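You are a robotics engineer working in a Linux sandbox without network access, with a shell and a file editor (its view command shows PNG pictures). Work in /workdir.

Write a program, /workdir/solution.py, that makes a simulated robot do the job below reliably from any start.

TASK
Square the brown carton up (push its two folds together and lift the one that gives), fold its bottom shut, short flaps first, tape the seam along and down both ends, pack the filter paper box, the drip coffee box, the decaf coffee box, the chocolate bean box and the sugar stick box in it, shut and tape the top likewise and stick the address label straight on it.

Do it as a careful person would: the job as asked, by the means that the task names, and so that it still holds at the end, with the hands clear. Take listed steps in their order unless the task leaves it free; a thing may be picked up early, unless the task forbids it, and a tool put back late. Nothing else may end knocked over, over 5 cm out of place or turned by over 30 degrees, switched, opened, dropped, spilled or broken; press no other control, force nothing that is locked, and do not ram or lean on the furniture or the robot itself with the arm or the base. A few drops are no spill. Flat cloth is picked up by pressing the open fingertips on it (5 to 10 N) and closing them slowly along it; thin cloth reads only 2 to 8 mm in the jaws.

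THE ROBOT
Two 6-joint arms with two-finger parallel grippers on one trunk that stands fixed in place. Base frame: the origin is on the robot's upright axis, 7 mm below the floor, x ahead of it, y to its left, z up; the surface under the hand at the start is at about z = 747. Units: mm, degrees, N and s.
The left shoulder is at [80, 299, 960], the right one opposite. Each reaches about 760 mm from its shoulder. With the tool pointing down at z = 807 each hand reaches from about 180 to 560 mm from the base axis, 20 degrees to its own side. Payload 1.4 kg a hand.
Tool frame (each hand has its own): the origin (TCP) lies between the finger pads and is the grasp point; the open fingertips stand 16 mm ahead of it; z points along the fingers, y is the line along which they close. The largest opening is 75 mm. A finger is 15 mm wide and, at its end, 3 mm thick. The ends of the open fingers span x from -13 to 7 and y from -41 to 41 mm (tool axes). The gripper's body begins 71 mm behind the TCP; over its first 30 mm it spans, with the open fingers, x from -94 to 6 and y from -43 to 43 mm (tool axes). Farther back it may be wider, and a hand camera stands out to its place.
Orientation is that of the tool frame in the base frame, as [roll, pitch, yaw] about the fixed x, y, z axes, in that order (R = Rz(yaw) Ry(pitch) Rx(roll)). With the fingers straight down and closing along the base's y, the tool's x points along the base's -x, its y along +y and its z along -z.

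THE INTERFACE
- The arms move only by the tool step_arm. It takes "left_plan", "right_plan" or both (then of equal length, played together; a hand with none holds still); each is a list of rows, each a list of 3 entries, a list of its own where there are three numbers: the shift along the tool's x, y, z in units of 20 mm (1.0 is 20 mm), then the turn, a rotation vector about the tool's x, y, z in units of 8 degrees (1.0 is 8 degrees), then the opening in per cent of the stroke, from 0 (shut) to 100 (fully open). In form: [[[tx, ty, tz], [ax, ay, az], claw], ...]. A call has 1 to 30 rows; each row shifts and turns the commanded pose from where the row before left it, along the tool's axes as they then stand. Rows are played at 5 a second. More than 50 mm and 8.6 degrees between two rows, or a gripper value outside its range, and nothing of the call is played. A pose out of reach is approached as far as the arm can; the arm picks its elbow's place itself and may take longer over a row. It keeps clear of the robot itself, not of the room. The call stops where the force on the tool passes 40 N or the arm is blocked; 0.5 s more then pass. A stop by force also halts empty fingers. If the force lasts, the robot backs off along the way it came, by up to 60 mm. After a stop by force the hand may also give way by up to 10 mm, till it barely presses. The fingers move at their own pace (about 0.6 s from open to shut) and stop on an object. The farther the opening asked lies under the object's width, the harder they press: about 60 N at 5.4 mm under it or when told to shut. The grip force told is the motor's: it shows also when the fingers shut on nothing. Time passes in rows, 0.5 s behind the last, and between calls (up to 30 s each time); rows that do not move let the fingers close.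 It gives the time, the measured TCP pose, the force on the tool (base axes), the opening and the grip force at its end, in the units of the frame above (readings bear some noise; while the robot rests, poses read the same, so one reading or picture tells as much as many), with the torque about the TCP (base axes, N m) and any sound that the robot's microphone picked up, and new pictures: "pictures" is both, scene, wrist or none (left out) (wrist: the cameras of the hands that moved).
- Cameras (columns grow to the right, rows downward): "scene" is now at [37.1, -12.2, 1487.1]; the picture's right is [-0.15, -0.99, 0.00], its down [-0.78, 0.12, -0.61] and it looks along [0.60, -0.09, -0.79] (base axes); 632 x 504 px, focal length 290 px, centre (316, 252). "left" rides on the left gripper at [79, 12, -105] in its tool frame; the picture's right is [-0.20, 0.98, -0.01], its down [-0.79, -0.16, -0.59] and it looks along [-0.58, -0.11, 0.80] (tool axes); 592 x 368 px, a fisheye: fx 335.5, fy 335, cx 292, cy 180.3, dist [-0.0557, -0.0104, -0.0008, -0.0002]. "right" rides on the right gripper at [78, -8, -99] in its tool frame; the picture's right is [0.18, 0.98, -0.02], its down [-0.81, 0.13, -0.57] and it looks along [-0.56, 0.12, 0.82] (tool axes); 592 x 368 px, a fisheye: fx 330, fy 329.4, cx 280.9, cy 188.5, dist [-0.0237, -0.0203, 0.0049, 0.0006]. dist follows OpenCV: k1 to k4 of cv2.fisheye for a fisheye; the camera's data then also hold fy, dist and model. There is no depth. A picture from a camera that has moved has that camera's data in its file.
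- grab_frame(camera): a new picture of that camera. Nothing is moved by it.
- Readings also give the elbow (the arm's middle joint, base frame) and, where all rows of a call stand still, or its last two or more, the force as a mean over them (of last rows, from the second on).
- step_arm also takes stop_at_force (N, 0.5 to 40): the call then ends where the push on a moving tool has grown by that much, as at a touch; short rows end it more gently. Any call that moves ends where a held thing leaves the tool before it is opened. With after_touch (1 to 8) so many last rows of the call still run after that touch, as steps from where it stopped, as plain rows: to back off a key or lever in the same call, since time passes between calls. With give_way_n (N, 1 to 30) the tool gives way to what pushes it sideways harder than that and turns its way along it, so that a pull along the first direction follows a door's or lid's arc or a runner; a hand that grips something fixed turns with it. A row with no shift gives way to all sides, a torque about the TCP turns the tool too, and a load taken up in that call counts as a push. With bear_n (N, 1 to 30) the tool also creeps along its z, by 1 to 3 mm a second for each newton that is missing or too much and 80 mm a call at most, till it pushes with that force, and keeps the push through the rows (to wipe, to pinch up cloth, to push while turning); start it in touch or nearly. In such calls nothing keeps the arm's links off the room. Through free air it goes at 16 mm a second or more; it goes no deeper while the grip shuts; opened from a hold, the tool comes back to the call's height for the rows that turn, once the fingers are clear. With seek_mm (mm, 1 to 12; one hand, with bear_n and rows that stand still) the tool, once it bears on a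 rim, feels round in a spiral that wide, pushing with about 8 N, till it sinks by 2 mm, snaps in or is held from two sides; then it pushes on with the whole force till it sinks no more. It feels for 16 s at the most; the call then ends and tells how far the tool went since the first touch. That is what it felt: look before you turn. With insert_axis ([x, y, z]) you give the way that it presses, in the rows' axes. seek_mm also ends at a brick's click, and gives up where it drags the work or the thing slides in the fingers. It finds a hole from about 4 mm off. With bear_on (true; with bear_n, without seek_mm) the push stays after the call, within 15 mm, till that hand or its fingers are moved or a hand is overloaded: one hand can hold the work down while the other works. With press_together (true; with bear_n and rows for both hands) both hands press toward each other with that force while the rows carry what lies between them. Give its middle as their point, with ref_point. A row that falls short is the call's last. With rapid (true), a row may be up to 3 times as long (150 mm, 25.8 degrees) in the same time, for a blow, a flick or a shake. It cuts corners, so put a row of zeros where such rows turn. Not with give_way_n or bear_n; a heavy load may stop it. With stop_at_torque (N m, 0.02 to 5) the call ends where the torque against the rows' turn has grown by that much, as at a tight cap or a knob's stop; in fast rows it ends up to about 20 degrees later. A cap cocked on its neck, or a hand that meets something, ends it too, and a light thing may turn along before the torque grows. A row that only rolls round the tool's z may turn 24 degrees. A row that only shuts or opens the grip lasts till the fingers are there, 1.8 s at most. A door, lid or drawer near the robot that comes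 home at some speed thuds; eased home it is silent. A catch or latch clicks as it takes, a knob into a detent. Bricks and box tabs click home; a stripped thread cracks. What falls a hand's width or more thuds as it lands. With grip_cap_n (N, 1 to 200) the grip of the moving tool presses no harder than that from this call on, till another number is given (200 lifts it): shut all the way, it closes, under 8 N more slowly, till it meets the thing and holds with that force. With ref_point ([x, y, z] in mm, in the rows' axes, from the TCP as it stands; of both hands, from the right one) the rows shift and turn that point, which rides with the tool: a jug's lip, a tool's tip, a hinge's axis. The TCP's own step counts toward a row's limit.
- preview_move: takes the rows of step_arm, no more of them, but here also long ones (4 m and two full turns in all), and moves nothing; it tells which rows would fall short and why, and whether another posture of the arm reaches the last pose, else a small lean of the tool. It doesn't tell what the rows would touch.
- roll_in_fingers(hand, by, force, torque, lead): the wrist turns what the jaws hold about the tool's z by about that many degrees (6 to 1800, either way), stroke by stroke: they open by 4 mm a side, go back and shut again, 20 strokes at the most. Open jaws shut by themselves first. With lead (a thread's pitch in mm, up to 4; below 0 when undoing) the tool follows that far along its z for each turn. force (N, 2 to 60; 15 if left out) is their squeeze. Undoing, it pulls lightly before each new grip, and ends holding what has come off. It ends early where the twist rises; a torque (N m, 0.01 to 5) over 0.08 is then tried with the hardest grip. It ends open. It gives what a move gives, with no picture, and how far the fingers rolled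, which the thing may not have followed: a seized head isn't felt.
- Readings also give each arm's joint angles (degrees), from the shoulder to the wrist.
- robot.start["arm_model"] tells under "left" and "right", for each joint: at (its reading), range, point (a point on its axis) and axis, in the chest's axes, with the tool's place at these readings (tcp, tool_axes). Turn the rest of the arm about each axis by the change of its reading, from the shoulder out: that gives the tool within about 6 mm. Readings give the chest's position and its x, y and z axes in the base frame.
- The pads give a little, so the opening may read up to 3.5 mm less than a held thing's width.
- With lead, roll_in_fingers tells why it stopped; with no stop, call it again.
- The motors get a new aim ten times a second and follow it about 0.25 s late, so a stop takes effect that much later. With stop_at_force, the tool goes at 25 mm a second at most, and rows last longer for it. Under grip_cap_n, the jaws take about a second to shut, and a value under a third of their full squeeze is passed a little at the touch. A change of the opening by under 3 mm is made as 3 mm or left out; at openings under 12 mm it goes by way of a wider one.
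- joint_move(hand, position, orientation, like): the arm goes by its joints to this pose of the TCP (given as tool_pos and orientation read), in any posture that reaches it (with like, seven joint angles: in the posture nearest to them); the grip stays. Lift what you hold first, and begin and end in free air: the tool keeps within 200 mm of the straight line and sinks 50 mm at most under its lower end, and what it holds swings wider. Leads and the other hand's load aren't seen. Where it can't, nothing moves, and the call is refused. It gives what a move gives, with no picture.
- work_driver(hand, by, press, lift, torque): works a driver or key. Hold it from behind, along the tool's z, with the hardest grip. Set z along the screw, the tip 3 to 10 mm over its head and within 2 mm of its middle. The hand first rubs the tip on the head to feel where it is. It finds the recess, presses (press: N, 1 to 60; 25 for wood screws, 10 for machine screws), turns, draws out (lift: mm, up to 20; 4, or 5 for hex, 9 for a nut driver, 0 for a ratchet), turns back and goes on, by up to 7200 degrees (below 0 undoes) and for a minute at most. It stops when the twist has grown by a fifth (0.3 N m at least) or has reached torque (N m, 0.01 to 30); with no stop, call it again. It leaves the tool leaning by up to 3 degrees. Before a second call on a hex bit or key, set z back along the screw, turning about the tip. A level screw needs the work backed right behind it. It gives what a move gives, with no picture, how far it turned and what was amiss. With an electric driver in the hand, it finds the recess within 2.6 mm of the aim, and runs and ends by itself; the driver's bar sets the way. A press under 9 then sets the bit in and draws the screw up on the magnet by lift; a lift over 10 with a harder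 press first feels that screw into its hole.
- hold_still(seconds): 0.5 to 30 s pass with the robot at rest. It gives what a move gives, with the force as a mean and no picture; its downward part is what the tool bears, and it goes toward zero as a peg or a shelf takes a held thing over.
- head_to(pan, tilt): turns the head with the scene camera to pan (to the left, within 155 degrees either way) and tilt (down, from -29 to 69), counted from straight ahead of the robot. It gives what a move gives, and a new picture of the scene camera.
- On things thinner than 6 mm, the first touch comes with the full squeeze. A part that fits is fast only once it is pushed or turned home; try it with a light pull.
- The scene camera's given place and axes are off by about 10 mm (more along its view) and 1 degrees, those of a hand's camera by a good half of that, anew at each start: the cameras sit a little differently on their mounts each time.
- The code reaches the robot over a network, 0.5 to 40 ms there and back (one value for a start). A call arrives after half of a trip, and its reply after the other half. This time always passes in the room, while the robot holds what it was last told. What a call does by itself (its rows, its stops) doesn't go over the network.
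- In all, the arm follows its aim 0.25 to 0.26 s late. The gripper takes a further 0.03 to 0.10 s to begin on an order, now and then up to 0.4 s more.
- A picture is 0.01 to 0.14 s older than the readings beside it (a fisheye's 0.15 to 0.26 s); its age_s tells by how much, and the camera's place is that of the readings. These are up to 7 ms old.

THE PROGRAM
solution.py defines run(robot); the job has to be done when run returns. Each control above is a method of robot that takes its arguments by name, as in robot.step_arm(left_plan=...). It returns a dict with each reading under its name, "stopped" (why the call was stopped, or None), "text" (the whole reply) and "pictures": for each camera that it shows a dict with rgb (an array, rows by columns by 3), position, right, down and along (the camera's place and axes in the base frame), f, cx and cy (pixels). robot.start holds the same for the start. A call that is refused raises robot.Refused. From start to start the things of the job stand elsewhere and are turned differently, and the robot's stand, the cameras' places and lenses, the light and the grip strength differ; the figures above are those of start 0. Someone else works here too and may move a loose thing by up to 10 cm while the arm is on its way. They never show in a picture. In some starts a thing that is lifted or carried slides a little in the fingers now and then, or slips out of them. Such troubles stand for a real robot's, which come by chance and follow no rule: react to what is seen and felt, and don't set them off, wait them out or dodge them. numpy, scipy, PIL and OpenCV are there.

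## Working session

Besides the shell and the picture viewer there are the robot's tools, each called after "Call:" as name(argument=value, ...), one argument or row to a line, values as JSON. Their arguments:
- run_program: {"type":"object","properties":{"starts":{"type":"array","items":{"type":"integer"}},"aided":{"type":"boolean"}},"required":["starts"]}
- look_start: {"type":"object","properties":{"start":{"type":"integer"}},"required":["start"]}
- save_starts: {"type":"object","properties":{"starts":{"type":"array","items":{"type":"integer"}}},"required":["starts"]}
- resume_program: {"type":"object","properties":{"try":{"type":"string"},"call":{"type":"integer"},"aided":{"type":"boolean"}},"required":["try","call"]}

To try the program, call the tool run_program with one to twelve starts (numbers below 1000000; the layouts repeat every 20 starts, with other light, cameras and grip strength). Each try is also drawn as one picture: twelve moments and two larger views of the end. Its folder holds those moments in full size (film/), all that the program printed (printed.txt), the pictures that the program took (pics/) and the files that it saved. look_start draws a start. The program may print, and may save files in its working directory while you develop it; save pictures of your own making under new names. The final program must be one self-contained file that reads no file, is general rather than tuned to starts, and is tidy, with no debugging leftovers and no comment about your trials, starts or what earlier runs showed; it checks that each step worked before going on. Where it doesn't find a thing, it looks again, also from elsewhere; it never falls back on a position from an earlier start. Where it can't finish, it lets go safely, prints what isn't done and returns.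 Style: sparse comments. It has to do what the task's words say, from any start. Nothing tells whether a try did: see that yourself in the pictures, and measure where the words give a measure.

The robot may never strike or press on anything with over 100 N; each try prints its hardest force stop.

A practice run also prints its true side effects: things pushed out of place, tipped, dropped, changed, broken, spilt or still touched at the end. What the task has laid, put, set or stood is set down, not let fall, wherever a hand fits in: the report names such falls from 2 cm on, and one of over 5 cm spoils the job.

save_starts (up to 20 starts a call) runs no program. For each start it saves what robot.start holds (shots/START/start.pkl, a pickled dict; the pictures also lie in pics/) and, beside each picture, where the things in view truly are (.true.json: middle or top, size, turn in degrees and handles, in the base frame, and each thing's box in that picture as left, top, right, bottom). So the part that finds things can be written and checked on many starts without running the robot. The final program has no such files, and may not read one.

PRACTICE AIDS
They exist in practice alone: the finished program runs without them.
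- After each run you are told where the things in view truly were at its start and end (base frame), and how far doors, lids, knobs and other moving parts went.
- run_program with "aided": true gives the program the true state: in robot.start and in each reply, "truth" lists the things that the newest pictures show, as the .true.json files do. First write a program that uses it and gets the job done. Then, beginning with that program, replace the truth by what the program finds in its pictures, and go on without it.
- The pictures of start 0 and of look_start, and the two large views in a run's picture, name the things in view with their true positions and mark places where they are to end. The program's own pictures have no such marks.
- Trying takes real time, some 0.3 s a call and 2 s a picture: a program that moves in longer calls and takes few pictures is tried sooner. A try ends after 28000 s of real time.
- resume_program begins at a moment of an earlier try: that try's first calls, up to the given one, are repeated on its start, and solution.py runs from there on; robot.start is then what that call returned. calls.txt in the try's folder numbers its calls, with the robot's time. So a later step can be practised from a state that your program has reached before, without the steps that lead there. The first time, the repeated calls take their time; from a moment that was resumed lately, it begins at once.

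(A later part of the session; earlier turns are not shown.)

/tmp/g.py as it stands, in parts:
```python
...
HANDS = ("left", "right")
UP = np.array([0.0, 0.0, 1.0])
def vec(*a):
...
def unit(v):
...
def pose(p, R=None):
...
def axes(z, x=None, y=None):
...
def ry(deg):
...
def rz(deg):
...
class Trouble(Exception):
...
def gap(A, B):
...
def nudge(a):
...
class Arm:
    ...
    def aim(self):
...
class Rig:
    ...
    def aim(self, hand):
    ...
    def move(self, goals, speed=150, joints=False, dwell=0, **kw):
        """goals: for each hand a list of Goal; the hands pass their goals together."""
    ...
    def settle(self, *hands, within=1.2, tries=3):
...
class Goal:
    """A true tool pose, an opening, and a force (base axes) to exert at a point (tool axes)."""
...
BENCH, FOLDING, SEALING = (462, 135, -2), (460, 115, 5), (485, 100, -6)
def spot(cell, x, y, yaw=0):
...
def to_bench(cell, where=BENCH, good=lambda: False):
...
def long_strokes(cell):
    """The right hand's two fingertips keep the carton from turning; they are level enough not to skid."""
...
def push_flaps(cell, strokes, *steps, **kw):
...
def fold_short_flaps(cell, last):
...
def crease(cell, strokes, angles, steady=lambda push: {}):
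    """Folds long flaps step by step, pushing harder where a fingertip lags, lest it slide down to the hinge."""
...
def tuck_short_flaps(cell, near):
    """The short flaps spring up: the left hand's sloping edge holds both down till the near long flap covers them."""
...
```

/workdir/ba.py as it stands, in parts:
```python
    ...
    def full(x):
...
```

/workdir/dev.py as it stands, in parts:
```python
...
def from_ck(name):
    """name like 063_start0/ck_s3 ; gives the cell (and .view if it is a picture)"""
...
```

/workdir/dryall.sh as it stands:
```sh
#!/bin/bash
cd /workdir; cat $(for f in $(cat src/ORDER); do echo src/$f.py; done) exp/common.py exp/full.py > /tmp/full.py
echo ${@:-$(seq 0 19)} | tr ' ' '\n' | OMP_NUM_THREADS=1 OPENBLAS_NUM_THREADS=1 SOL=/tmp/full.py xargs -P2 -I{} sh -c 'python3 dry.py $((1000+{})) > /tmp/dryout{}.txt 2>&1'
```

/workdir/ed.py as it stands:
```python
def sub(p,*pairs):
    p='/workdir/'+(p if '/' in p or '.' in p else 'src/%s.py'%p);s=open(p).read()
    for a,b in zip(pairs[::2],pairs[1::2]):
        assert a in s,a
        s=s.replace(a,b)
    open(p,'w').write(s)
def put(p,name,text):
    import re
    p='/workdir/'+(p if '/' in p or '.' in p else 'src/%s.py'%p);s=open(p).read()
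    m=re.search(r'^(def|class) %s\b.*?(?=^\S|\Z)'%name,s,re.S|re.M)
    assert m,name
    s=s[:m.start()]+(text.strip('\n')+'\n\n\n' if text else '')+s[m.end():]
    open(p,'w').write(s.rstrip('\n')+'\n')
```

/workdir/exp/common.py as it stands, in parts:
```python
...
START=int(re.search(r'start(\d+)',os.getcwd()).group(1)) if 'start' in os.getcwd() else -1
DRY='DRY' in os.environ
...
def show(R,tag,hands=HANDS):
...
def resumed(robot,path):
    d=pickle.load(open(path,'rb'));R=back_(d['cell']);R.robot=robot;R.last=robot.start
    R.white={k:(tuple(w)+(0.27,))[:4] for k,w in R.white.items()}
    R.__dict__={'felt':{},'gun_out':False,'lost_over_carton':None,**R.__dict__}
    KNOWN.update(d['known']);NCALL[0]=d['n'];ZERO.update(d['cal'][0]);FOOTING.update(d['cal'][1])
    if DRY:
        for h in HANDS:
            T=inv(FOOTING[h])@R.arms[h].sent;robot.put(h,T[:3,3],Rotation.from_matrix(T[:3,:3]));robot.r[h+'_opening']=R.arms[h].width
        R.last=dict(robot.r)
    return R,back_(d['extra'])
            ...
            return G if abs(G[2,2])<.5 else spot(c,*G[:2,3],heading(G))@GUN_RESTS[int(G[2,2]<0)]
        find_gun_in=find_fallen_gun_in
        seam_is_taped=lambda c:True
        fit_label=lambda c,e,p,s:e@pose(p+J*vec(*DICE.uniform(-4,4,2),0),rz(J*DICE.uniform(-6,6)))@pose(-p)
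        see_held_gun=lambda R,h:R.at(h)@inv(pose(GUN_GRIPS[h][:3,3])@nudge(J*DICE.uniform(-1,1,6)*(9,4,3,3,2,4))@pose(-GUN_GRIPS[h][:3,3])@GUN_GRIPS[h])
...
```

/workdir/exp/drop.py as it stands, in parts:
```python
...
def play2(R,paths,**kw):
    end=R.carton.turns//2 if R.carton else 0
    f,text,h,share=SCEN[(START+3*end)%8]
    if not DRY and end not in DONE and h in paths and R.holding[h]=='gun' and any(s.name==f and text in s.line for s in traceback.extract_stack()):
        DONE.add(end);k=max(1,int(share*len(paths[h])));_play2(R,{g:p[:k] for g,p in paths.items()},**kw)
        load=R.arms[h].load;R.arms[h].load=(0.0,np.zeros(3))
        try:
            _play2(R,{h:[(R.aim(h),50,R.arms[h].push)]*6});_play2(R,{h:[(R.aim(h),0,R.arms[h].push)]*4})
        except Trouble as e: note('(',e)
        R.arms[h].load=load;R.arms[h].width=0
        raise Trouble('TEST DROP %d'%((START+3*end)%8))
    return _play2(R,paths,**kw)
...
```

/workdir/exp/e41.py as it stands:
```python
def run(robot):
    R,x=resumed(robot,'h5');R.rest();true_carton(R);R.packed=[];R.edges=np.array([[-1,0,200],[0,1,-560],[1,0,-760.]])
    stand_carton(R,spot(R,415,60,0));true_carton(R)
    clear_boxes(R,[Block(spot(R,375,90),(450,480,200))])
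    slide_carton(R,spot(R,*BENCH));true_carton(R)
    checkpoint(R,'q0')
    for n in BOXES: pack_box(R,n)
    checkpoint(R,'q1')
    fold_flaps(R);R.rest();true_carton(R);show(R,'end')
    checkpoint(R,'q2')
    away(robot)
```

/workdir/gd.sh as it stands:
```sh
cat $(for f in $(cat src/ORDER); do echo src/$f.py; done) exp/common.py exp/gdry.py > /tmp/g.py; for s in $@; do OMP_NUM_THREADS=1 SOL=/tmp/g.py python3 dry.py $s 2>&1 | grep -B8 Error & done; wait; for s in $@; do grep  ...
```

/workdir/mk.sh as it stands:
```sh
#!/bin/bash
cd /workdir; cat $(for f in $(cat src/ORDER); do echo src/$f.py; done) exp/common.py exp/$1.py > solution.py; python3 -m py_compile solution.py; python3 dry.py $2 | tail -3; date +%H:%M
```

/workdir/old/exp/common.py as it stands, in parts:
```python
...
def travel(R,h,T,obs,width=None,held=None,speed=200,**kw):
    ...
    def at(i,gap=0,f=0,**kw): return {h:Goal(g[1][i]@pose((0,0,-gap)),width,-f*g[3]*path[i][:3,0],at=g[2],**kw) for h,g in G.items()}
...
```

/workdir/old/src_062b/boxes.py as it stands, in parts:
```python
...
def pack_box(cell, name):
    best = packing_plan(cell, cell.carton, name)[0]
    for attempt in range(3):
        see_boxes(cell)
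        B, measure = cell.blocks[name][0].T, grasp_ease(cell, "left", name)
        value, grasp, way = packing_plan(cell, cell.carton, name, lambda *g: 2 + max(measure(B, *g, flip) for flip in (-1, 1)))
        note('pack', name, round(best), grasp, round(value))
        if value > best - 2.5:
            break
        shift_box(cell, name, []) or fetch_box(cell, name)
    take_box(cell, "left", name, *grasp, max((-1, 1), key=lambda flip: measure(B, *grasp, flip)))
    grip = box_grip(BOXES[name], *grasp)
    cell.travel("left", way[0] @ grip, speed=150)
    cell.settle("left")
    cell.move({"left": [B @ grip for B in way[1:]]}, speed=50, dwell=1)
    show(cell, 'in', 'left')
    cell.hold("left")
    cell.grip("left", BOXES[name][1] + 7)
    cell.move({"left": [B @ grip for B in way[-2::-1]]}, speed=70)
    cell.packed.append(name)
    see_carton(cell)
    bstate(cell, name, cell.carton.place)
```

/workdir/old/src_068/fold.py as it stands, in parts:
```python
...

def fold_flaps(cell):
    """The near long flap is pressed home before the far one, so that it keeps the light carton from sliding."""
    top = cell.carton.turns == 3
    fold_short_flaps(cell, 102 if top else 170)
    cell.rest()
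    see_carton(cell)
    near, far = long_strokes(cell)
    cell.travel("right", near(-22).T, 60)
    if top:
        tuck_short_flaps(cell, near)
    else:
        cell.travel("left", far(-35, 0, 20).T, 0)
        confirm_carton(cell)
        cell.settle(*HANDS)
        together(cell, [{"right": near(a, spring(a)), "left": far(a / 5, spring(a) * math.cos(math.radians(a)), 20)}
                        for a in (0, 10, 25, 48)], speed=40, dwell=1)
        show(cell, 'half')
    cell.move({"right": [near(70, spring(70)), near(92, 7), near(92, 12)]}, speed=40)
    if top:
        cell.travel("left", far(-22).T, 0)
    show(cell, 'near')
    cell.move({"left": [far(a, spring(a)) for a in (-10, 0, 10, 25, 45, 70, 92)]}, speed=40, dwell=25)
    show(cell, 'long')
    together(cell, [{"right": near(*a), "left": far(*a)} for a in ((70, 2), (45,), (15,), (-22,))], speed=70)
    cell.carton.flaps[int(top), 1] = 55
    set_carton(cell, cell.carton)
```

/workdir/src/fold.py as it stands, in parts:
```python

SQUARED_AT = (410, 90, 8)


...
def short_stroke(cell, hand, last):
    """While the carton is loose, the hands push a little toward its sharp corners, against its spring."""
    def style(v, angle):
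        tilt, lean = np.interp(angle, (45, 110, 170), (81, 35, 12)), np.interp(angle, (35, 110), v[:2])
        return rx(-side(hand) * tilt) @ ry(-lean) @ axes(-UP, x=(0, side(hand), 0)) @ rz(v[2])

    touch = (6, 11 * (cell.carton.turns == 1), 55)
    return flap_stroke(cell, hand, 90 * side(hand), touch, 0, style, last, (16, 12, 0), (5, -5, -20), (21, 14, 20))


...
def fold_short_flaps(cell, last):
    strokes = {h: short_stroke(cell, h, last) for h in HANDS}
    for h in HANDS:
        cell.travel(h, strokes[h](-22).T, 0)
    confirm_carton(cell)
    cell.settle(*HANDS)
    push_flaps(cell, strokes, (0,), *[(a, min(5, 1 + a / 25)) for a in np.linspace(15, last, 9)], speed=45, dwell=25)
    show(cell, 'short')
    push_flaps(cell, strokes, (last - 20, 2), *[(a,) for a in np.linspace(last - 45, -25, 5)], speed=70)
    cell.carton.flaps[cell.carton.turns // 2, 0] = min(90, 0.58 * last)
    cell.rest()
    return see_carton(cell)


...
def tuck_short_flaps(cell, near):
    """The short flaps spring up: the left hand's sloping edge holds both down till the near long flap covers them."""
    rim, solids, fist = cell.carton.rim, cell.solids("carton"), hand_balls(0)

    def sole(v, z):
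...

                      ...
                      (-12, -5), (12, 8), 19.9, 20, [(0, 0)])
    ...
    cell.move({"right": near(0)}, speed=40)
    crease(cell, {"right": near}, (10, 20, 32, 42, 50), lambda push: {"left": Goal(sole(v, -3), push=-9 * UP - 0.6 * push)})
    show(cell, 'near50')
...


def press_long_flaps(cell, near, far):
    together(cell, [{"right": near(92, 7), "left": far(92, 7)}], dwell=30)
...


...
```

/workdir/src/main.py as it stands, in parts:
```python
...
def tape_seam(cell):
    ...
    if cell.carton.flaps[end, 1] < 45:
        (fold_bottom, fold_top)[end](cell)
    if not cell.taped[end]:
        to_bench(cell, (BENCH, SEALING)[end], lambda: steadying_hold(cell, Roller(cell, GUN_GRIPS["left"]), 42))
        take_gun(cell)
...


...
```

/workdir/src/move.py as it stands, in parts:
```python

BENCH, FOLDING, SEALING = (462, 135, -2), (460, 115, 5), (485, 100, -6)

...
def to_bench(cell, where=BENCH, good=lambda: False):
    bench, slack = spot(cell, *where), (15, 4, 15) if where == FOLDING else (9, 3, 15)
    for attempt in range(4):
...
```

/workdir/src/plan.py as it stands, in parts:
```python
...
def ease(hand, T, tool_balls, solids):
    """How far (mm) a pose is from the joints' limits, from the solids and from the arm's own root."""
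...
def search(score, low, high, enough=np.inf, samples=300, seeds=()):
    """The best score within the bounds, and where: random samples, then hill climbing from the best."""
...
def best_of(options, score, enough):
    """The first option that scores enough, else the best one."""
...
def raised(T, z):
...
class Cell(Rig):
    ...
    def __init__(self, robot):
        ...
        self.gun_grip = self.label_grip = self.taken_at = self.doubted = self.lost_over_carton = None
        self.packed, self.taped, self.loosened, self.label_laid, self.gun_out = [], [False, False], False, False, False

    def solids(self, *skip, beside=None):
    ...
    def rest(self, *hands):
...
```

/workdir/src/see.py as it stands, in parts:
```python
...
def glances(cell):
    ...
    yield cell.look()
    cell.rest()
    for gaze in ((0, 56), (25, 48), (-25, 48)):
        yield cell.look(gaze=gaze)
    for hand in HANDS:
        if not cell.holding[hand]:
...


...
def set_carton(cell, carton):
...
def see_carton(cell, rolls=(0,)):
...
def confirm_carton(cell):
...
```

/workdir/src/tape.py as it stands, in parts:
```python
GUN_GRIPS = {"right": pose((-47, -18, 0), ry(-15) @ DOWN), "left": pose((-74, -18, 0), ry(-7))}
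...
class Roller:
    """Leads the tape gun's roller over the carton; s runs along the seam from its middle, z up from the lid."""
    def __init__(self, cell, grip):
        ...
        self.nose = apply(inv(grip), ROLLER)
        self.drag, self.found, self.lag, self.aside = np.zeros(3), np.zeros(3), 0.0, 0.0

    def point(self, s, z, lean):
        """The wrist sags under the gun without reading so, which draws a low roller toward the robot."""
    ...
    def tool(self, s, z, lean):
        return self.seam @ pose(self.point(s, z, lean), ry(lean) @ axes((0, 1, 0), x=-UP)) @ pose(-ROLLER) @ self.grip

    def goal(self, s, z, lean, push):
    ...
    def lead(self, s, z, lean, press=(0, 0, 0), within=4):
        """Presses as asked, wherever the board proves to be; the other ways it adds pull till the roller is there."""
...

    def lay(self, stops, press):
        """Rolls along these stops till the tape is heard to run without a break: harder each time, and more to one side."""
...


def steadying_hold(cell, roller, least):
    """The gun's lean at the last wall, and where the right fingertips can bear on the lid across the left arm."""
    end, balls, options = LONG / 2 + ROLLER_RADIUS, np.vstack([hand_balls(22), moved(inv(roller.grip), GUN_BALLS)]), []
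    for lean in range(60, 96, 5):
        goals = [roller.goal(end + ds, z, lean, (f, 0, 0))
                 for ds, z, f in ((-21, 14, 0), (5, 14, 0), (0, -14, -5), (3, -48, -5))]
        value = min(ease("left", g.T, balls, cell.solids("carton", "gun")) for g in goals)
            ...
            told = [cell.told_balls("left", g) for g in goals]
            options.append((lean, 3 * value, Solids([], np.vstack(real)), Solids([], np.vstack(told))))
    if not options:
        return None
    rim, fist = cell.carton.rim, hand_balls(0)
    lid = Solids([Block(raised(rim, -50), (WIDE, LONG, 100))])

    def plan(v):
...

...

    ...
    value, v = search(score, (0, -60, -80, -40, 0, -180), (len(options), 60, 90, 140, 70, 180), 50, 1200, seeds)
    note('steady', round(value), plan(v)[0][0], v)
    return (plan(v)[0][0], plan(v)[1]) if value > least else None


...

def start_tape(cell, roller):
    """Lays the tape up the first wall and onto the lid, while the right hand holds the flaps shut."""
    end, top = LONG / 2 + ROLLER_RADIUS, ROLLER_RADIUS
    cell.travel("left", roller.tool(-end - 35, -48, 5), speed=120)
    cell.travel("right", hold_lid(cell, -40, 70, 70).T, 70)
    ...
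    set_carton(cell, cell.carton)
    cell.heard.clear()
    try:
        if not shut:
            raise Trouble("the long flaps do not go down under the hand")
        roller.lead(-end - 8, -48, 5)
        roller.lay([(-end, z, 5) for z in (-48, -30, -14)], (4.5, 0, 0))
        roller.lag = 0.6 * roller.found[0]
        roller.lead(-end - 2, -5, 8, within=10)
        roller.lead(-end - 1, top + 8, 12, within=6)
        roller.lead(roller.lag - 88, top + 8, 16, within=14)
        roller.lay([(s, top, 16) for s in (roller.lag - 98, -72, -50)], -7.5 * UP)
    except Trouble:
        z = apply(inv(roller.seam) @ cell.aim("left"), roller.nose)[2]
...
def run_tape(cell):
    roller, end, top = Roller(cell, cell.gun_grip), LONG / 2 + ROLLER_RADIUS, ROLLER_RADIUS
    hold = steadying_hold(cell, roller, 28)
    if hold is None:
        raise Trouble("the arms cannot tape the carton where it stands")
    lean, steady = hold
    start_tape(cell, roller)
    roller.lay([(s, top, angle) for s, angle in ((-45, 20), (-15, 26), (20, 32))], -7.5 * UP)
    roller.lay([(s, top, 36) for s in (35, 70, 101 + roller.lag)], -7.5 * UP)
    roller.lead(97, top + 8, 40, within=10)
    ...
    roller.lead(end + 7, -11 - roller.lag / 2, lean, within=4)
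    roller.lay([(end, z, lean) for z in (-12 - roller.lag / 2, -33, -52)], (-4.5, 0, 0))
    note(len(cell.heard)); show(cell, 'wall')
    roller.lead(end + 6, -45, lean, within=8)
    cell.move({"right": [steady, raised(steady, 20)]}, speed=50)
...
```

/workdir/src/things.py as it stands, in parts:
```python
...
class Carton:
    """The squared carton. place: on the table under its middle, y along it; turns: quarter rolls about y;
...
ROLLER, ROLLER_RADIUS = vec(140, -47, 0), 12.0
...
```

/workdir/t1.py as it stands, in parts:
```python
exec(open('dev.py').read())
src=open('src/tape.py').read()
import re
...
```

```bash
cd /workdir && cat > e1.py <<'E'
exec(open('/workdir/ed.py').read())
sub('fold','SQUARED_AT = (410, 90, 8)','SQUARED_AT = (410, 90, 8)\nCREASE = (10, 20, 26, 30, 34, 38, 44, 52, 62, 75)',
 '(6, 11 * (cell.carton.turns == 1), 55)','(6, 11 * (cell.carton.flaps[0, 0] < 45), 55)',
 '''    show(cell, 'short')
''','''    show(cell, 'short')
    folded = all(gap(cell.at(h), cell.aim(h))[0] < 22 for h in HANDS)
''','''    cell.rest()
    return see_carton(cell)
''','''    cell.rest()
    see_carton(cell)
    return folded
''',"(10, 20, 32, 42, 50), lambda","(10, 20, 27, 33, 42, 50), lambda")
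put('fold','press_long_flaps','''
def reach_long_flaps(cell):
    near, far = long_strokes(cell)
    for h, stroke in (("right", near), ("left", far)):
        cell.travel(h, stroke(-18).T, stroke(-18).width)
    confirm_carton(cell)
    cell.settle(*HANDS)
    cell.move({"right": near(0), "left": far(0)}, speed=40)
    return near, far


def press_long_flaps(cell, near, far):
    """The far flap may snap out from under its fingertip, which then goes back over its edge and starts afresh."""
    end = cell.carton.turns // 2
    for _ in range(3):
        if cell.creased[end]:
            crease(cell, {"left": far}, CREASE, lambda push: {"right": Goal(near(92).T, push=-12 * UP - 0.8 * push)})
        cell.move({"right": near(92, 7), "left": far(92, 7)}, dwell=30)
        show(cell, 'long')
        down = {h: np.all(np.abs(cell.at(h) - cell.aim(h))[:3, 3] < (19, 19, 8)) for h in HANDS}
        cell.creased[end] = down["right"]
        if down["left"] or not down["right"]:
            break
        cell.move({"left": [raised(cell.at("left"), 80), raised(far(-18).T, 35), far(-18), far(0)]}, speed=50)
    push_flaps(cell, {"right": near, "left": far}, (70, 2), (45,), (15,), (-18,), speed=70)
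    if not all(down.values()):
        raise Trouble("the long flaps do not fold")
    cell.carton.flaps[end, 1] = 55
    set_carton(cell, cell.carton)
''')
put('fold','fold_bottom','''
def crease_bottom(cell):
    if cell.carton.flaps[0, 0] < 45:
        fold_short_flaps(cell, 45)
        if abs(cell.carton.shear) > 15:
            raise Trouble("the carton has gone askew")
    for _ in range(3):
        folded = fold_short_flaps(cell, 170)
        to_bench(cell, FOLDING)
        if folded:
            break
    near, far = reach_long_flaps(cell)
    crease(cell, {"right": near, "left": far}, CREASE)
    return near, far
''')
put('fold','fold_top','''
def crease_top(cell):
    fold_short_flaps(cell, 102)
    near, far = long_strokes(cell)
    cell.travel("right", near(-18).T, near(-18).width)
    tuck_short_flaps(cell, near)
    cell.travel("left", far(-18).T, 0)
    show(cell, 'near')
    cell.move({"left": far(0)}, speed=40)
    crease(cell, {"left": far, "right": lambda angle, force: near(30 + 0.7 * angle, force)}, CREASE)
    show(cell, 'both')
    return near, far


def fold_flaps(cell):
    to_bench(cell, FOLDING)
    end = cell.carton.turns // 2
    if cell.creased[end]:
        near, far = reach_long_flaps(cell)
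        push_flaps(cell, {"right": near}, (25,), (50, 1), (70, 3), (92, 7), speed=40)
    else:
        near, far = (crease_bottom, crease_top)[end](cell)
    press_long_flaps(cell, near, far)
''')
sub('main','(fold_bottom, fold_top)[end](cell)','fold_flaps(cell)','fold_bottom','fold_flaps','fold_top','fold_flaps','(BENCH, SEALING)[end]','SEALING')
sub('plan','''        self.packed, self.taped, self.loosened, self.label_laid, self.gun_out = [], [False, False], False, False, False
''','''        self.packed, self.creased, self.taped = [], [False, False], [False, False]
        self.loosened = self.label_laid = self.gun_out = False
''')
sub('exp/common.py',"{'felt':{},","{'creased':[False,False],","        find_gun_in=find_fallen_gun_in\n","        find_gun_in=find_fallen_gun_in\n        find_handle_in=lambda c,v,G:G\n")
E
python3 e1.py; sed -n 300,336p src/see.py
```

```text
            quality, unseen = quality * np.mean(fitted[patch]), np.mean(covered[fitted | patch])
            vnote('  ', order, round(quality, 2), round(weight / (top.sum() + 0.5 * patch.sum()), 2), round(unseen, 2))
            if quality > 0.4:
                doubt = (size[2] > BOXES[name][2]) * (0.05 + 0.4 * unseen) + 0.3 * (1 - quality)
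                fits.append((weight / (top.sum() + 0.5 * patch.sum()) - doubt, lying(cell, v, size), quality - unseen / 2))
    return max(fits, key=lambda fit: fit[0])[1:]


def lying(cell, v, size):
    return Block(raised(spot(cell, *v), size[2] / 2), size)


def fit_carton(cell, view, guess, reach):
    """The carton near its guessed place, with the lean of its walls and of its open flaps."""
    end = int(guess.turns > 1)
    loose = 0.01 + 25 * (guess.turns % 2) * (guess.flaps[end] < 45)

    def posed(v):
        carton = Carton(spot(cell, *v[:3]), guess.turns, guess.flaps, v[3])
        carton.flaps[end] = v[4:6]
        return carton

    def shrunk(v):
        carton = posed(v)
        return [p + v[6] / 100 * (carton.body[:3, 3] - p) for p in carton.parts()]

    start = (*guess.place[:2, 3], heading(guess.place), 0, *guess.flaps[end], 1)
    span = (reach, reach, 8 + reach / 4, 0.01 + 25 * (guess.flaps[0, 0] < 45), *loose, 3)
    weights = carton_weights(cell, view, guess.body[:3, 3] - 40 * UP)
    v, quality, weight = match([(view, weights, shrunk)], start, span, 2 * reach)
    outline = view.cover(posed(v).parts(), 2)
    spill = np.sum((weights == 1) & grown(outline, 12) & ~outline) / max(np.sum((weights != 0) & outline), 1)
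    shading = np.mean((view.cover(posed(v).lid()) == (view.light > 0.75 * cell.card_light))[outline & (weights > 0)])
    vnote('  fit', guess.turns, v.round(), round(quality, 2), round(spill, 2), round(shading, 2))
    return quality - 2 * spill, shading, posed(np.r_[v[:4], np.where(guess.flaps[end] < 45, np.minimum(v[4:6], 30), guess.flaps[end])])
```

```bash
cd /workdir && cat > e1.py <<'E'
exec(open('/workdir/ed.py').read())
sub('fold','''    for _ in range(3):
        folded = fold_short_flaps(cell, 170)
        to_bench(cell, FOLDING)
        if folded:
            break
''','''        for _ in range(3):
            folded = fold_short_flaps(cell, 170)
            to_bench(cell, FOLDING)
            if folded:
                break
''')
s=open('src/tape.py').read()
a=s.index('    def lay(');b=s.index('\n\ndef steadying_hold')
s=s[:a]+'''    def lay(self, stops, press, back=3):
        """Rolls along these stops till the tape is heard to run without a break: each time from farther back, and harder."""
        heard, stops, press = self.cell.heard, np.array(stops, float), vec(*press)
        for share, aside in ((1, 0), (1.25, 6), (1.4, -12), (1.6, 6)):
            if aside:
                self.aside += aside
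                stops[0, :2] += back * unit(stops[0, :2] - stops[1, :2])
                self.lead(*(stops[0, :2] - 6 * unit(press)[::2]), stops[0, 2], within=7)
            marks = []
            for stop in stops:
                marks.append(len(heard))
                self.lead(*stop, share * press, 6 if abs(stop[0]) > 80 else 10)
            if heard[marks[0]:].count("rip") >= 2 and "snap" not in heard[marks[share > 1]:]:
                return
        raise Trouble("the tape does not take on the carton")
'''+s[b:]
open('src/tape.py','w').write(s)
sub('tape','range(60, 96, 5)','range(60, 86, 5)','(3, -48, -5)','(3, -52, -5)','(-12 - roller.lag / 2, -33, -52)','(-12 - roller.lag / 2, -35, -57)',
'roller.lead(end + 6, -45','roller.lead(end + 6, -48','roller.tool(-end - 35, -48, 5)','roller.tool(-end - 35, -54, 5)',
'''    cell.heard.clear()
    try:''','    try:',
'''        roller.lead(-end - 8, -48, 5)
        roller.lay([(-end, z, 5) for z in (-48, -30, -14)], (4.5, 0, 0))
        roller.lag = 0.6 * roller.found[0]
        roller.lead(-end - 2, -5, 8, within=10)
        roller.lead(-end - 1, top + 8, 12, within=6)
        roller.lead(roller.lag - 88, top + 8, 16, within=14)
        roller.lay([(s, top, 16) for s in (roller.lag - 98, -72, -50)], -7.5 * UP)
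''','''        for attempt in range(3):
            if attempt:
                roller.lead(-70, top + 12, 16, within=14)
                roller.lead(-end - 10, top + 10, 10, within=8)
            roller.lead(-end - 8, -54, 5)
            roller.lay([(-end, z, 5) for z in (-54, -33, -12)], (4.5, 0, 0))
            roller.lag = 0.6 * roller.found[0]
            cell.heard.clear()
            roller.lead(-end - 2, -5, 8, within=10)
            roller.lead(-end - 1, top + 8, 12, within=6)
            roller.lead(roller.lag - 88, top + 8, 16, within=14)
            roller.lay([(s, top, 16) for s in (roller.lag - 98, -72, -50)], -7.5 * UP)
            if cell.heard[0] != "snap":
                break
''','(20, 32))], -7.5 * UP)','(20, 32))], -7.5 * UP, 15)','101 + roller.lag)], -7.5 * UP)','101 + roller.lag)], -7.5 * UP, 15)')
E
python3 e1.py; ./mk.sh full 1; ./dsum 1 2>/dev/null; time ./dryall.sh $(seq 1000 1019); ./dsum $(seq 2000 2019); grep -h steady /tmp/dry_start20??/log.txt | awk '{print $2,$3}' | tr '\n' ';'
```

```text
STEP 11 END call 414
STEP 11 END call 414
dry ok
14:38
1 : END|
Still running in the background as job /tmp/bash_jobs.1000/434f1982a35b (pid 29197).
```

```bash
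cat /tmp/bash_jobs.1000/434f1982a35b/stdout | tail -22; cat /tmp/bash_jobs.1000/434f1982a35b/stderr
```

```text
1 : END|
2000 744:  tight 31 tape_seam run_tape lead| tight 33 tape_seam run_tape lead| tight 30 run_tape lay lead| tight 29 run_tape lay lead|END|
2001 739: END|
2002 753:  tight 32 tape_seam run_tape lead|END|
2003 736: TROUBLE the arms cannot tape the carton where it stands tape_seam run_tape|GAVE UP|
2004 746:  tight 33 persist tape_seam run_tape| tight 31 tape_seam run_tape lead| edge 0.0 persist stick_label peel_label|END|
2005 748: END|
2006 752: END|
2007 749:  edge 0.1 shift_box take_box travel| edge 0.1 shift_box take_box go| tight 30 tape_seam run_tape lead|END|
2008 753: END|
2009 733:  tight 32 tape_seam run_tape lead| tight 30 tape_seam run_tape lead| tight 32 run_tape lay lead|END|
2010 734:  tight 25 persist tape_seam run_tape| tight 26 tape_seam run_tape lead|END|
2011 749: END|
2012 734: TROUBLE the arms cannot tape the carton where it stands tape_seam run_tape|GAVE UP|
2013 735:  tight 31 persist tape_seam run_tape| tight 31 tape_seam run_tape lead| tight 30 persist tape_seam run_tape| tight 32 tape_seam run_tape lead|END|
2014 754: TROUBLE the arms cannot tape the carton where it stands tape_seam run_tape|GAVE UP|
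2015 742:  tight 28 persist tape_seam run_tape| tight 28 tape_seam run_tape lead|END|
2016 755:  edge -0.3 pack_boxes pack_box travel| tight 31 persist tape_seam run_tape| tight 31 tape_seam run_tape lead|END|
2017 754: END|
2018 741: TROUBLE the arms cannot tape the carton where it stands tape_seam run_tape|GAVE UP|
2019 731: END|
40 85;33 85;32 70;42 80;42 85;45 85;26 65;46 85;21 65;38 85;18 60;39 80;23 65;23 70;41 85;27 65;36 75;16 65;42 85;37 75;40 85;39 85;44 85;37 75;43 80;38 85;34 70;35 75;12 60;42 85;29 70;42 80;13 60;37 85;21 60;34 75;44 85;16 60;36 70;30 70;14 60;42 85;21 60;42 80;27 70;27 80;21 65;36 85;30 65;34 80;5 65;33 70;47 85;38 85;33 70;33 70;46 85;36 75;18 65;43 85;25 65;41 75;46 80;26 75;21 65;39 85;33 70;39 80;
real	11m38.434s
user	22m1.932s
sys	0m1.206s
```

```bash
cd /workdir && for n in $(seq 2000 2019); do f=/tmp/dry_start$n/log.txt; echo -n "$n $(grep -h ^table $f | cut -c7-): "; grep -E '^(carton@|steady)' $f | grep -B1 steady | grep -v '^--' | sed -E 's/carton@[0-9]+ (.) (\[[^]]*\] -?[0-9]+).*/| t\1 \2/; s/steady (-?[0-9]+) ([0-9]+).*/\1@\2/; s/[][.]//g; s/ +/ /g' | tr '\n' ' '; echo; done
```

```text
2000 744: 
2001 739: 
2002 753: 
2003 736: 
2004 746: 
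2005 748: 
2006 752: 
2007 749: 
2008 753: 
2009 733: 
2010 734: 
2011 749: 
2012 734: 
2013 735: 
2014 754: 
2015 742: 
2016 755: 
2017 754: 
2018 741: 
2019 731: sed: -e expression #1, char 113: unterminated 's' command
sed: -e expression #1, char 113: unterminated 's' command
sed: -e expression #1, char 113: unterminated 's' command
sed: -e expression #1, char 113: unterminated 's' command
sed: -e expression #1, char 113: unterminated 's' command
sed: -e expression #1, char 113: unterminated 's' command
sed: -e expression #1, char 113: unterminated 's' command
sed: -e expression #1, char 113: unterminated 's' command
sed: -e expression #1, char 113: unterminated 's' command
sed: -e expression #1, char 113: unterminated 's' command
sed: -e expression #1, char 113: unterminated 's' command
sed: -e expression #1, char 113: unterminated 's' command
sed: -e expression #1, char 113: unterminated 's' command
sed: -e expression #1, char 113: unterminated 's' command
sed: -e expression #1, char 113: unterminated 's' command
sed: -e expression #1, char 113: unterminated 's' command
sed: -e expression #1, char 113: unterminated 's' command
sed: -e expression #1, char 113: unterminated 's' command
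sed: -e expression #1, char 113: unterminated 's' command
sed: -e expression #1, char 113: unterminated 's' command
```

```bash
cd /workdir && for n in $(seq 2000 2019); do f=/tmp/dry_start$n/log.txt; echo -n "$n $(grep -h ^table $f | cut -c7-): "; grep -E '^(STEP [59]|steady)' $f | awk '/STEP/{printf "| ";next}{printf "%s@%s ",$2,$3}'; echo; done
cat > t1.py <<'E'
exec(open('dev.py').read())
src=open('src/tape.py').read()
import re
f=re.search(r'def steadying_hold.*?(?=\n\n\n)',src,re.S).group(0)
c=from_ck('081_start248/ck_s5');print(c.table)
out=[]
def note(*a): out.append('%d@%d'%a[1:3])
turns=int(sys.argv[1])
for x,y in [(475,100),(495,100),(485,80),(485,120),(505,80)]:
  s=''
  for yaw in (-9,-5,-1,3):
    set_carton(c,Carton(spot(c,x,y,yaw),turns,np.full((2,2),90.)if turns==3 else c.carton.flaps));out.clear()
    for d in (-3,3):
        g=pose(GUN_GRIPS['left'][:3,3])@nudge(vec(0,0,0,0,d,0))@pose(-GUN_GRIPS['left'][:3,3])@GUN_GRIPS['left']
        n=len(out);steadying_hold(c,Roller(c,g),28)
        if len(out)==n: out.append('-----')
    s+=' '.join(out)+' | '
  print(turns,x,y,s)
E
export OMP_NUM_THREADS=1; (python3 t1.py 1 > /tmp/o1 & python3 t1.py 3 > /tmp/o3; wait); cat /tmp/o1 /tmp/o3
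```

```text
2000 744: | 40@85 33@85 | 32@70 42@80 42@85 
2001 739: | 45@85 | 26@65 46@85 
2002 753: | 21@65 38@85 | 18@60 39@80 
2003 736: | 23@65 23@70 
2004 746: | 41@85 | 27@65 36@75 
2005 748: | 16@65 42@85 | 37@75 40@85 
2006 752: | 39@85 44@85 | 37@75 43@80 
2007 749: | 38@85 | 34@70 35@75 
2008 753: | 12@60 42@85 | 29@70 42@80 
2009 733: | 13@60 37@85 | 21@60 34@75 
2010 734: | 44@85 | 16@60 36@70 30@70 
2011 749: | 14@60 42@85 | 21@60 42@80 
2012 734: | 27@70 27@80 
2013 735: | 21@65 36@85 | 30@65 34@80 
2014 754: | 5@65 
2015 742: | 33@70 47@85 38@85 | 33@70 33@70 
2016 755: | 46@85 | 36@75 
2017 754: | 18@65 43@85 | 25@65 41@75 46@80 
2018 741: | 26@75 
2019 731: | 21@65 39@85 | 33@70 39@80 
747.2622625130897
1 475 100 46@85 47@85 | 48@85 43@80 | 40@75 10@60 | 16@60 ----- | 
1 495 100 48@85 48@85 | 47@85 31@75 | 31@70 ----- | ----- ----- | 
1 485 80 50@85 47@80 | 44@75 17@60 | 21@60 ----- | ----- ----- | 
1 485 120 42@85 45@85 | 43@85 44@85 | 42@85 32@75 | 26@70 ----- | 
1 505 80 50@85 33@75 | 28@70 ----- | ----- ----- | ----- ----- | 
747.2622625130897
3 475 100 39@75 42@75 | 49@80 43@75 | 44@75 30@65 | 30@65 ----- | 
3 495 100 47@80 49@80 | 49@80 38@75 | 37@70 20@60 | 24@60 ----- | 
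3 485 80 47@75 47@75 | 43@70 36@65 | 33@65 ----- | ----- ----- | 
3 485 120 41@80 43@80 | 46@85 43@80 | 42@80 35@75 | 30@70 22@65 | 
3 505 80 50@80 40@70 | 43@70 25@60 | 28@60 ----- | ----- ----- | 
```

```bash
cd /workdir && cat > e1.py <<'E'
exec(open('/workdir/ed.py').read())
sub('tape','''self.lag, self.aside = np.zeros(3), np.zeros(3), 0.0, 0.0''','''self.lag, self.aside, self.skew = np.zeros(3), np.zeros(3), 0.0, 0.0, 0.0''',
'''        return self.seam @ pose(self.point(s, z, lean), ry(lean) @ axes((0, 1, 0), x=-UP)) @ pose(-ROLLER) @ self.grip
''','''        R = rz(np.interp(lean, (40, 60), (0, self.skew))) @ ry(lean) @ axes((0, 1, 0), x=-UP)
        return self.seam @ pose(self.point(s, z, lean), R) @ pose(-ROLLER) @ self.grip
''','''"""The gun's lean at''','''"""The gun's lean and skew at''',
'''    for lean in range(60, 86, 5):
        goals = [roller.goal(end + ds, z, lean, (f, 0, 0))
                 for ds, z, f in ((-21, 14, 0), (5, 14, 0), (0, -14, -5), (3, -52, -5))]
        value = min(ease("left", g.T, balls, cell.solids("carton", "gun")) for g in goals)
        if value > 8:
''','''
    def stance(lean, skew):
        roller.skew = skew
        goals = [roller.goal(end + ds, z, lean, (f, 0, 0)) for ds, z, f in ((-21, 14, 0), (5, 14, 0), (0, -14, -5), (3, -52, -5))]
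        return min(ease("left", g.T, balls, cell.solids("carton", "gun")) for g in goals), skew, goals

    for lean in range(60, 86, 5):
        value, skew, goals = best_of((stance(lean, skew) for skew in (0, -2, -4, -6)), lambda found: found[0], 15)
        if value > 8:
''','options.append((lean, 3 * value','options.append(((lean, skew), 3 * value','    lean, steady = hold','    (lean, roller.skew), steady = hold',
"note('steady', round(value), plan(v)[0][0], v)","note('steady', round(value), '%d%d' % plan(v)[0][0], v)")
sub('move','(485, 100, -6)','(482, 102, -6)')
sub('t1.py',"'%d@%d'","'%d@%s'","[(475,100),(495,100),(485,80),(485,120),(505,80)]","[(473,102),(491,102),(482,90),(482,114),(462,115)]","(-9,-5,-1,3)","(-11,-6,-1,4)")
E
python3 e1.py; grep -n "def best_of" -A14 src/plan.py; export OMP_NUM_THREADS=1; (python3 t1.py 1 > /tmp/o1 & python3 t1.py 3 > /tmp/o3; wait); cat /tmp/o1 /tmp/o3
```

```text
97:def best_of(options, score, enough):
98-    """The first option that scores enough, else the best one."""
99-    tried = []
100-    for option in options:
101-        tried.append((score(option), option))
102-        if tried[-1][0] >= enough:
103-            break
104-    return max(tried, key=lambda o: o[0])[1]
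105-
106-
107-def within_reach(hand, poses):
108-    """The first pose, moved toward the second as far as the arm needs."""
109-    return best_of([blend(*poses, s) for s in np.linspace(0, 1, 5)], lambda T: solve_arm(hand, T)[1], -1)
110-
111-
747.2622625130897
1 473 102 37@800 37@800 | 47@850 47@850 | 48@85-2 48@85-6 | 42@80-6 23@65-6 | 
1 491 102 44@850 47@850 | 47@850 48@85-2 | 47@85-4 44@80-6 | 29@70-6 ----- | 
1 482 90 45@850 47@850 | 49@850 49@85-2 | 50@85-6 36@75-6 | 23@65-6 ----- | 
1 482 114 40@850 42@850 | 45@850 45@850 | 43@850 45@85-4 | 43@85-6 28@70-6 | 
1 462 115 26@750 32@800 | 44@850 45@850 | 43@850 45@85-2 | 42@85-4 38@80-6 | 
747.2622625130897
3 473 102 29@700 30@700 | 48@800 46@800 | 49@80-4 49@80-6 | 43@75-6 34@70-6 | 
3 491 102 45@800 42@800 | 49@800 49@80-2 | 47@80-4 42@75-6 | 36@70-6 27@65-6 | 
3 482 90 32@700 32@750 | 50@800 45@75-2 | 51@80-6 43@75-6 | 34@70-6 25@60-6 | 
3 482 114 32@750 36@750 | 49@850 44@800 | 49@85-4 45@80-4 | 38@80-6 30@70-6 | 
3 462 115 14@600 10@600 | 42@800 41@800 | 42@85-4 45@80-2 | 45@80-6 39@75-6 | 
```

```bash
cd /workdir && cat > e1.py <<'E'
exec(open('/workdir/ed.py').read())
sub('move','(482, 102, -6)','(479, 105, -4)','(15, 4, 15) if where == FOLDING else (9, 3, 15)','(9, 3, 15) if where == BENCH else (15, 4, 15)')
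sub('main',', lambda: steadying_hold(cell, Roller(cell, GUN_GRIPS["left"]), 42))',')')
sub('tape','(cell, roller, least)','(cell, roller)','(cell, roller, 28)','(cell, roller)',
'''    if not options:
        return None
''','''    if not options:
        raise Trouble("the left arm cannot tape the carton where it stands")
''','''    return (plan(v)[0][0], plan(v)[1]) if value > least else None
''','''    if value < 28:
        raise Trouble("the arms cannot tape the carton where it stands")
    return (*plan(v)[0][0], plan(v)[1])
''','''    hold = steadying_hold(cell, roller)
    if hold is None:
        raise Trouble("the arms cannot tape the carton where it stands")
    (lean, roller.skew), steady = hold
''','''    lean, roller.skew, steady = steadying_hold(cell, roller)
''')
E
python3 e1.py; ./mk.sh full 1; ./dsum 1;  (timeout 560 ./dryall.sh 1000 1003 1004 1009 1010 1012 1013 1014 1015 1016 1018 1007); ./dsum 2000 2003 2004 2009 2010 2012 2013 2014 2015 2016 2018 2007; for n in 2000 2003 2004 2009 2010 2012 2013 2014 2015 2016 2018 2007; do grep -h steady /tmp/dry_start$n/log.txt | awk '{printf "%s@%s ",$2,$3}'; done
```

```text
STEP 11 END call 414
STEP 11 END call 414
dry ok
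14:52
1 : END|
2000 744:  tight 30 persist tape_seam run_tape| tight 31 tape_seam run_tape lead|END|
2003 736: END|
2004 746:  tight 33 persist tape_seam run_tape| tight 31 tape_seam run_tape lead| edge 0.0 persist stick_label peel_label|END|
2009 733:  tight 30 tape_seam run_tape lead|END|
2010 734: END|
2012 734:  tight 31 persist tape_seam run_tape|END|
2013 735:  tight 30 persist tape_seam run_tape| tight 31 tape_seam run_tape lead|END|
2014 754: END|
2015 742: END|
2016 755:  edge -0.3 pack_boxes pack_box travel|END|
2018 741: END|
2007 749:  edge 0.1 shift_box take_box travel| edge 0.1 shift_box take_box go| tight 32 tape_seam run_tape lead|END|
33@850 42@80-2 44@85-6 44@80-6 43@85-2 36@750 38@850 35@750 44@850 39@80-6 43@85-4 38@800 36@850 41@800 41@85-6 44@80-4 45@85-4 39@750 45@85-2 41@80-4 45@85-4 45@85-4 39@850 36@80-6 grep: /tmp/dryout-999.txt: No such file or directory
```

```bash
cd /workdir && cat > e1.py <<'E'
exec(open('/workdir/ed.py').read())
sub('move','(479, 105, -4)','(479, 105, -3)','if where == BENCH else','if where == BENCH or cell.retrying else')
sub('plan','self.loosened = self.label_laid','self.retrying = self.loosened = self.label_laid')
sub('main','''        try:
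            if attempt:
''','''        cell.retrying = attempt > 0
        try:
            if attempt:
''')
sub('exp/common.py',"{'creased'","{'retrying':False,'creased'")
sub('exp/drop.py',"if not DRY and end","if not DRY and START>=600 and end")
E
python3 e1.py; ./mk.sh drop 1; cp -r src old/src_082
```

```text
STEP 11 END call 414
STEP 11 END call 414
dry ok
15:01
```

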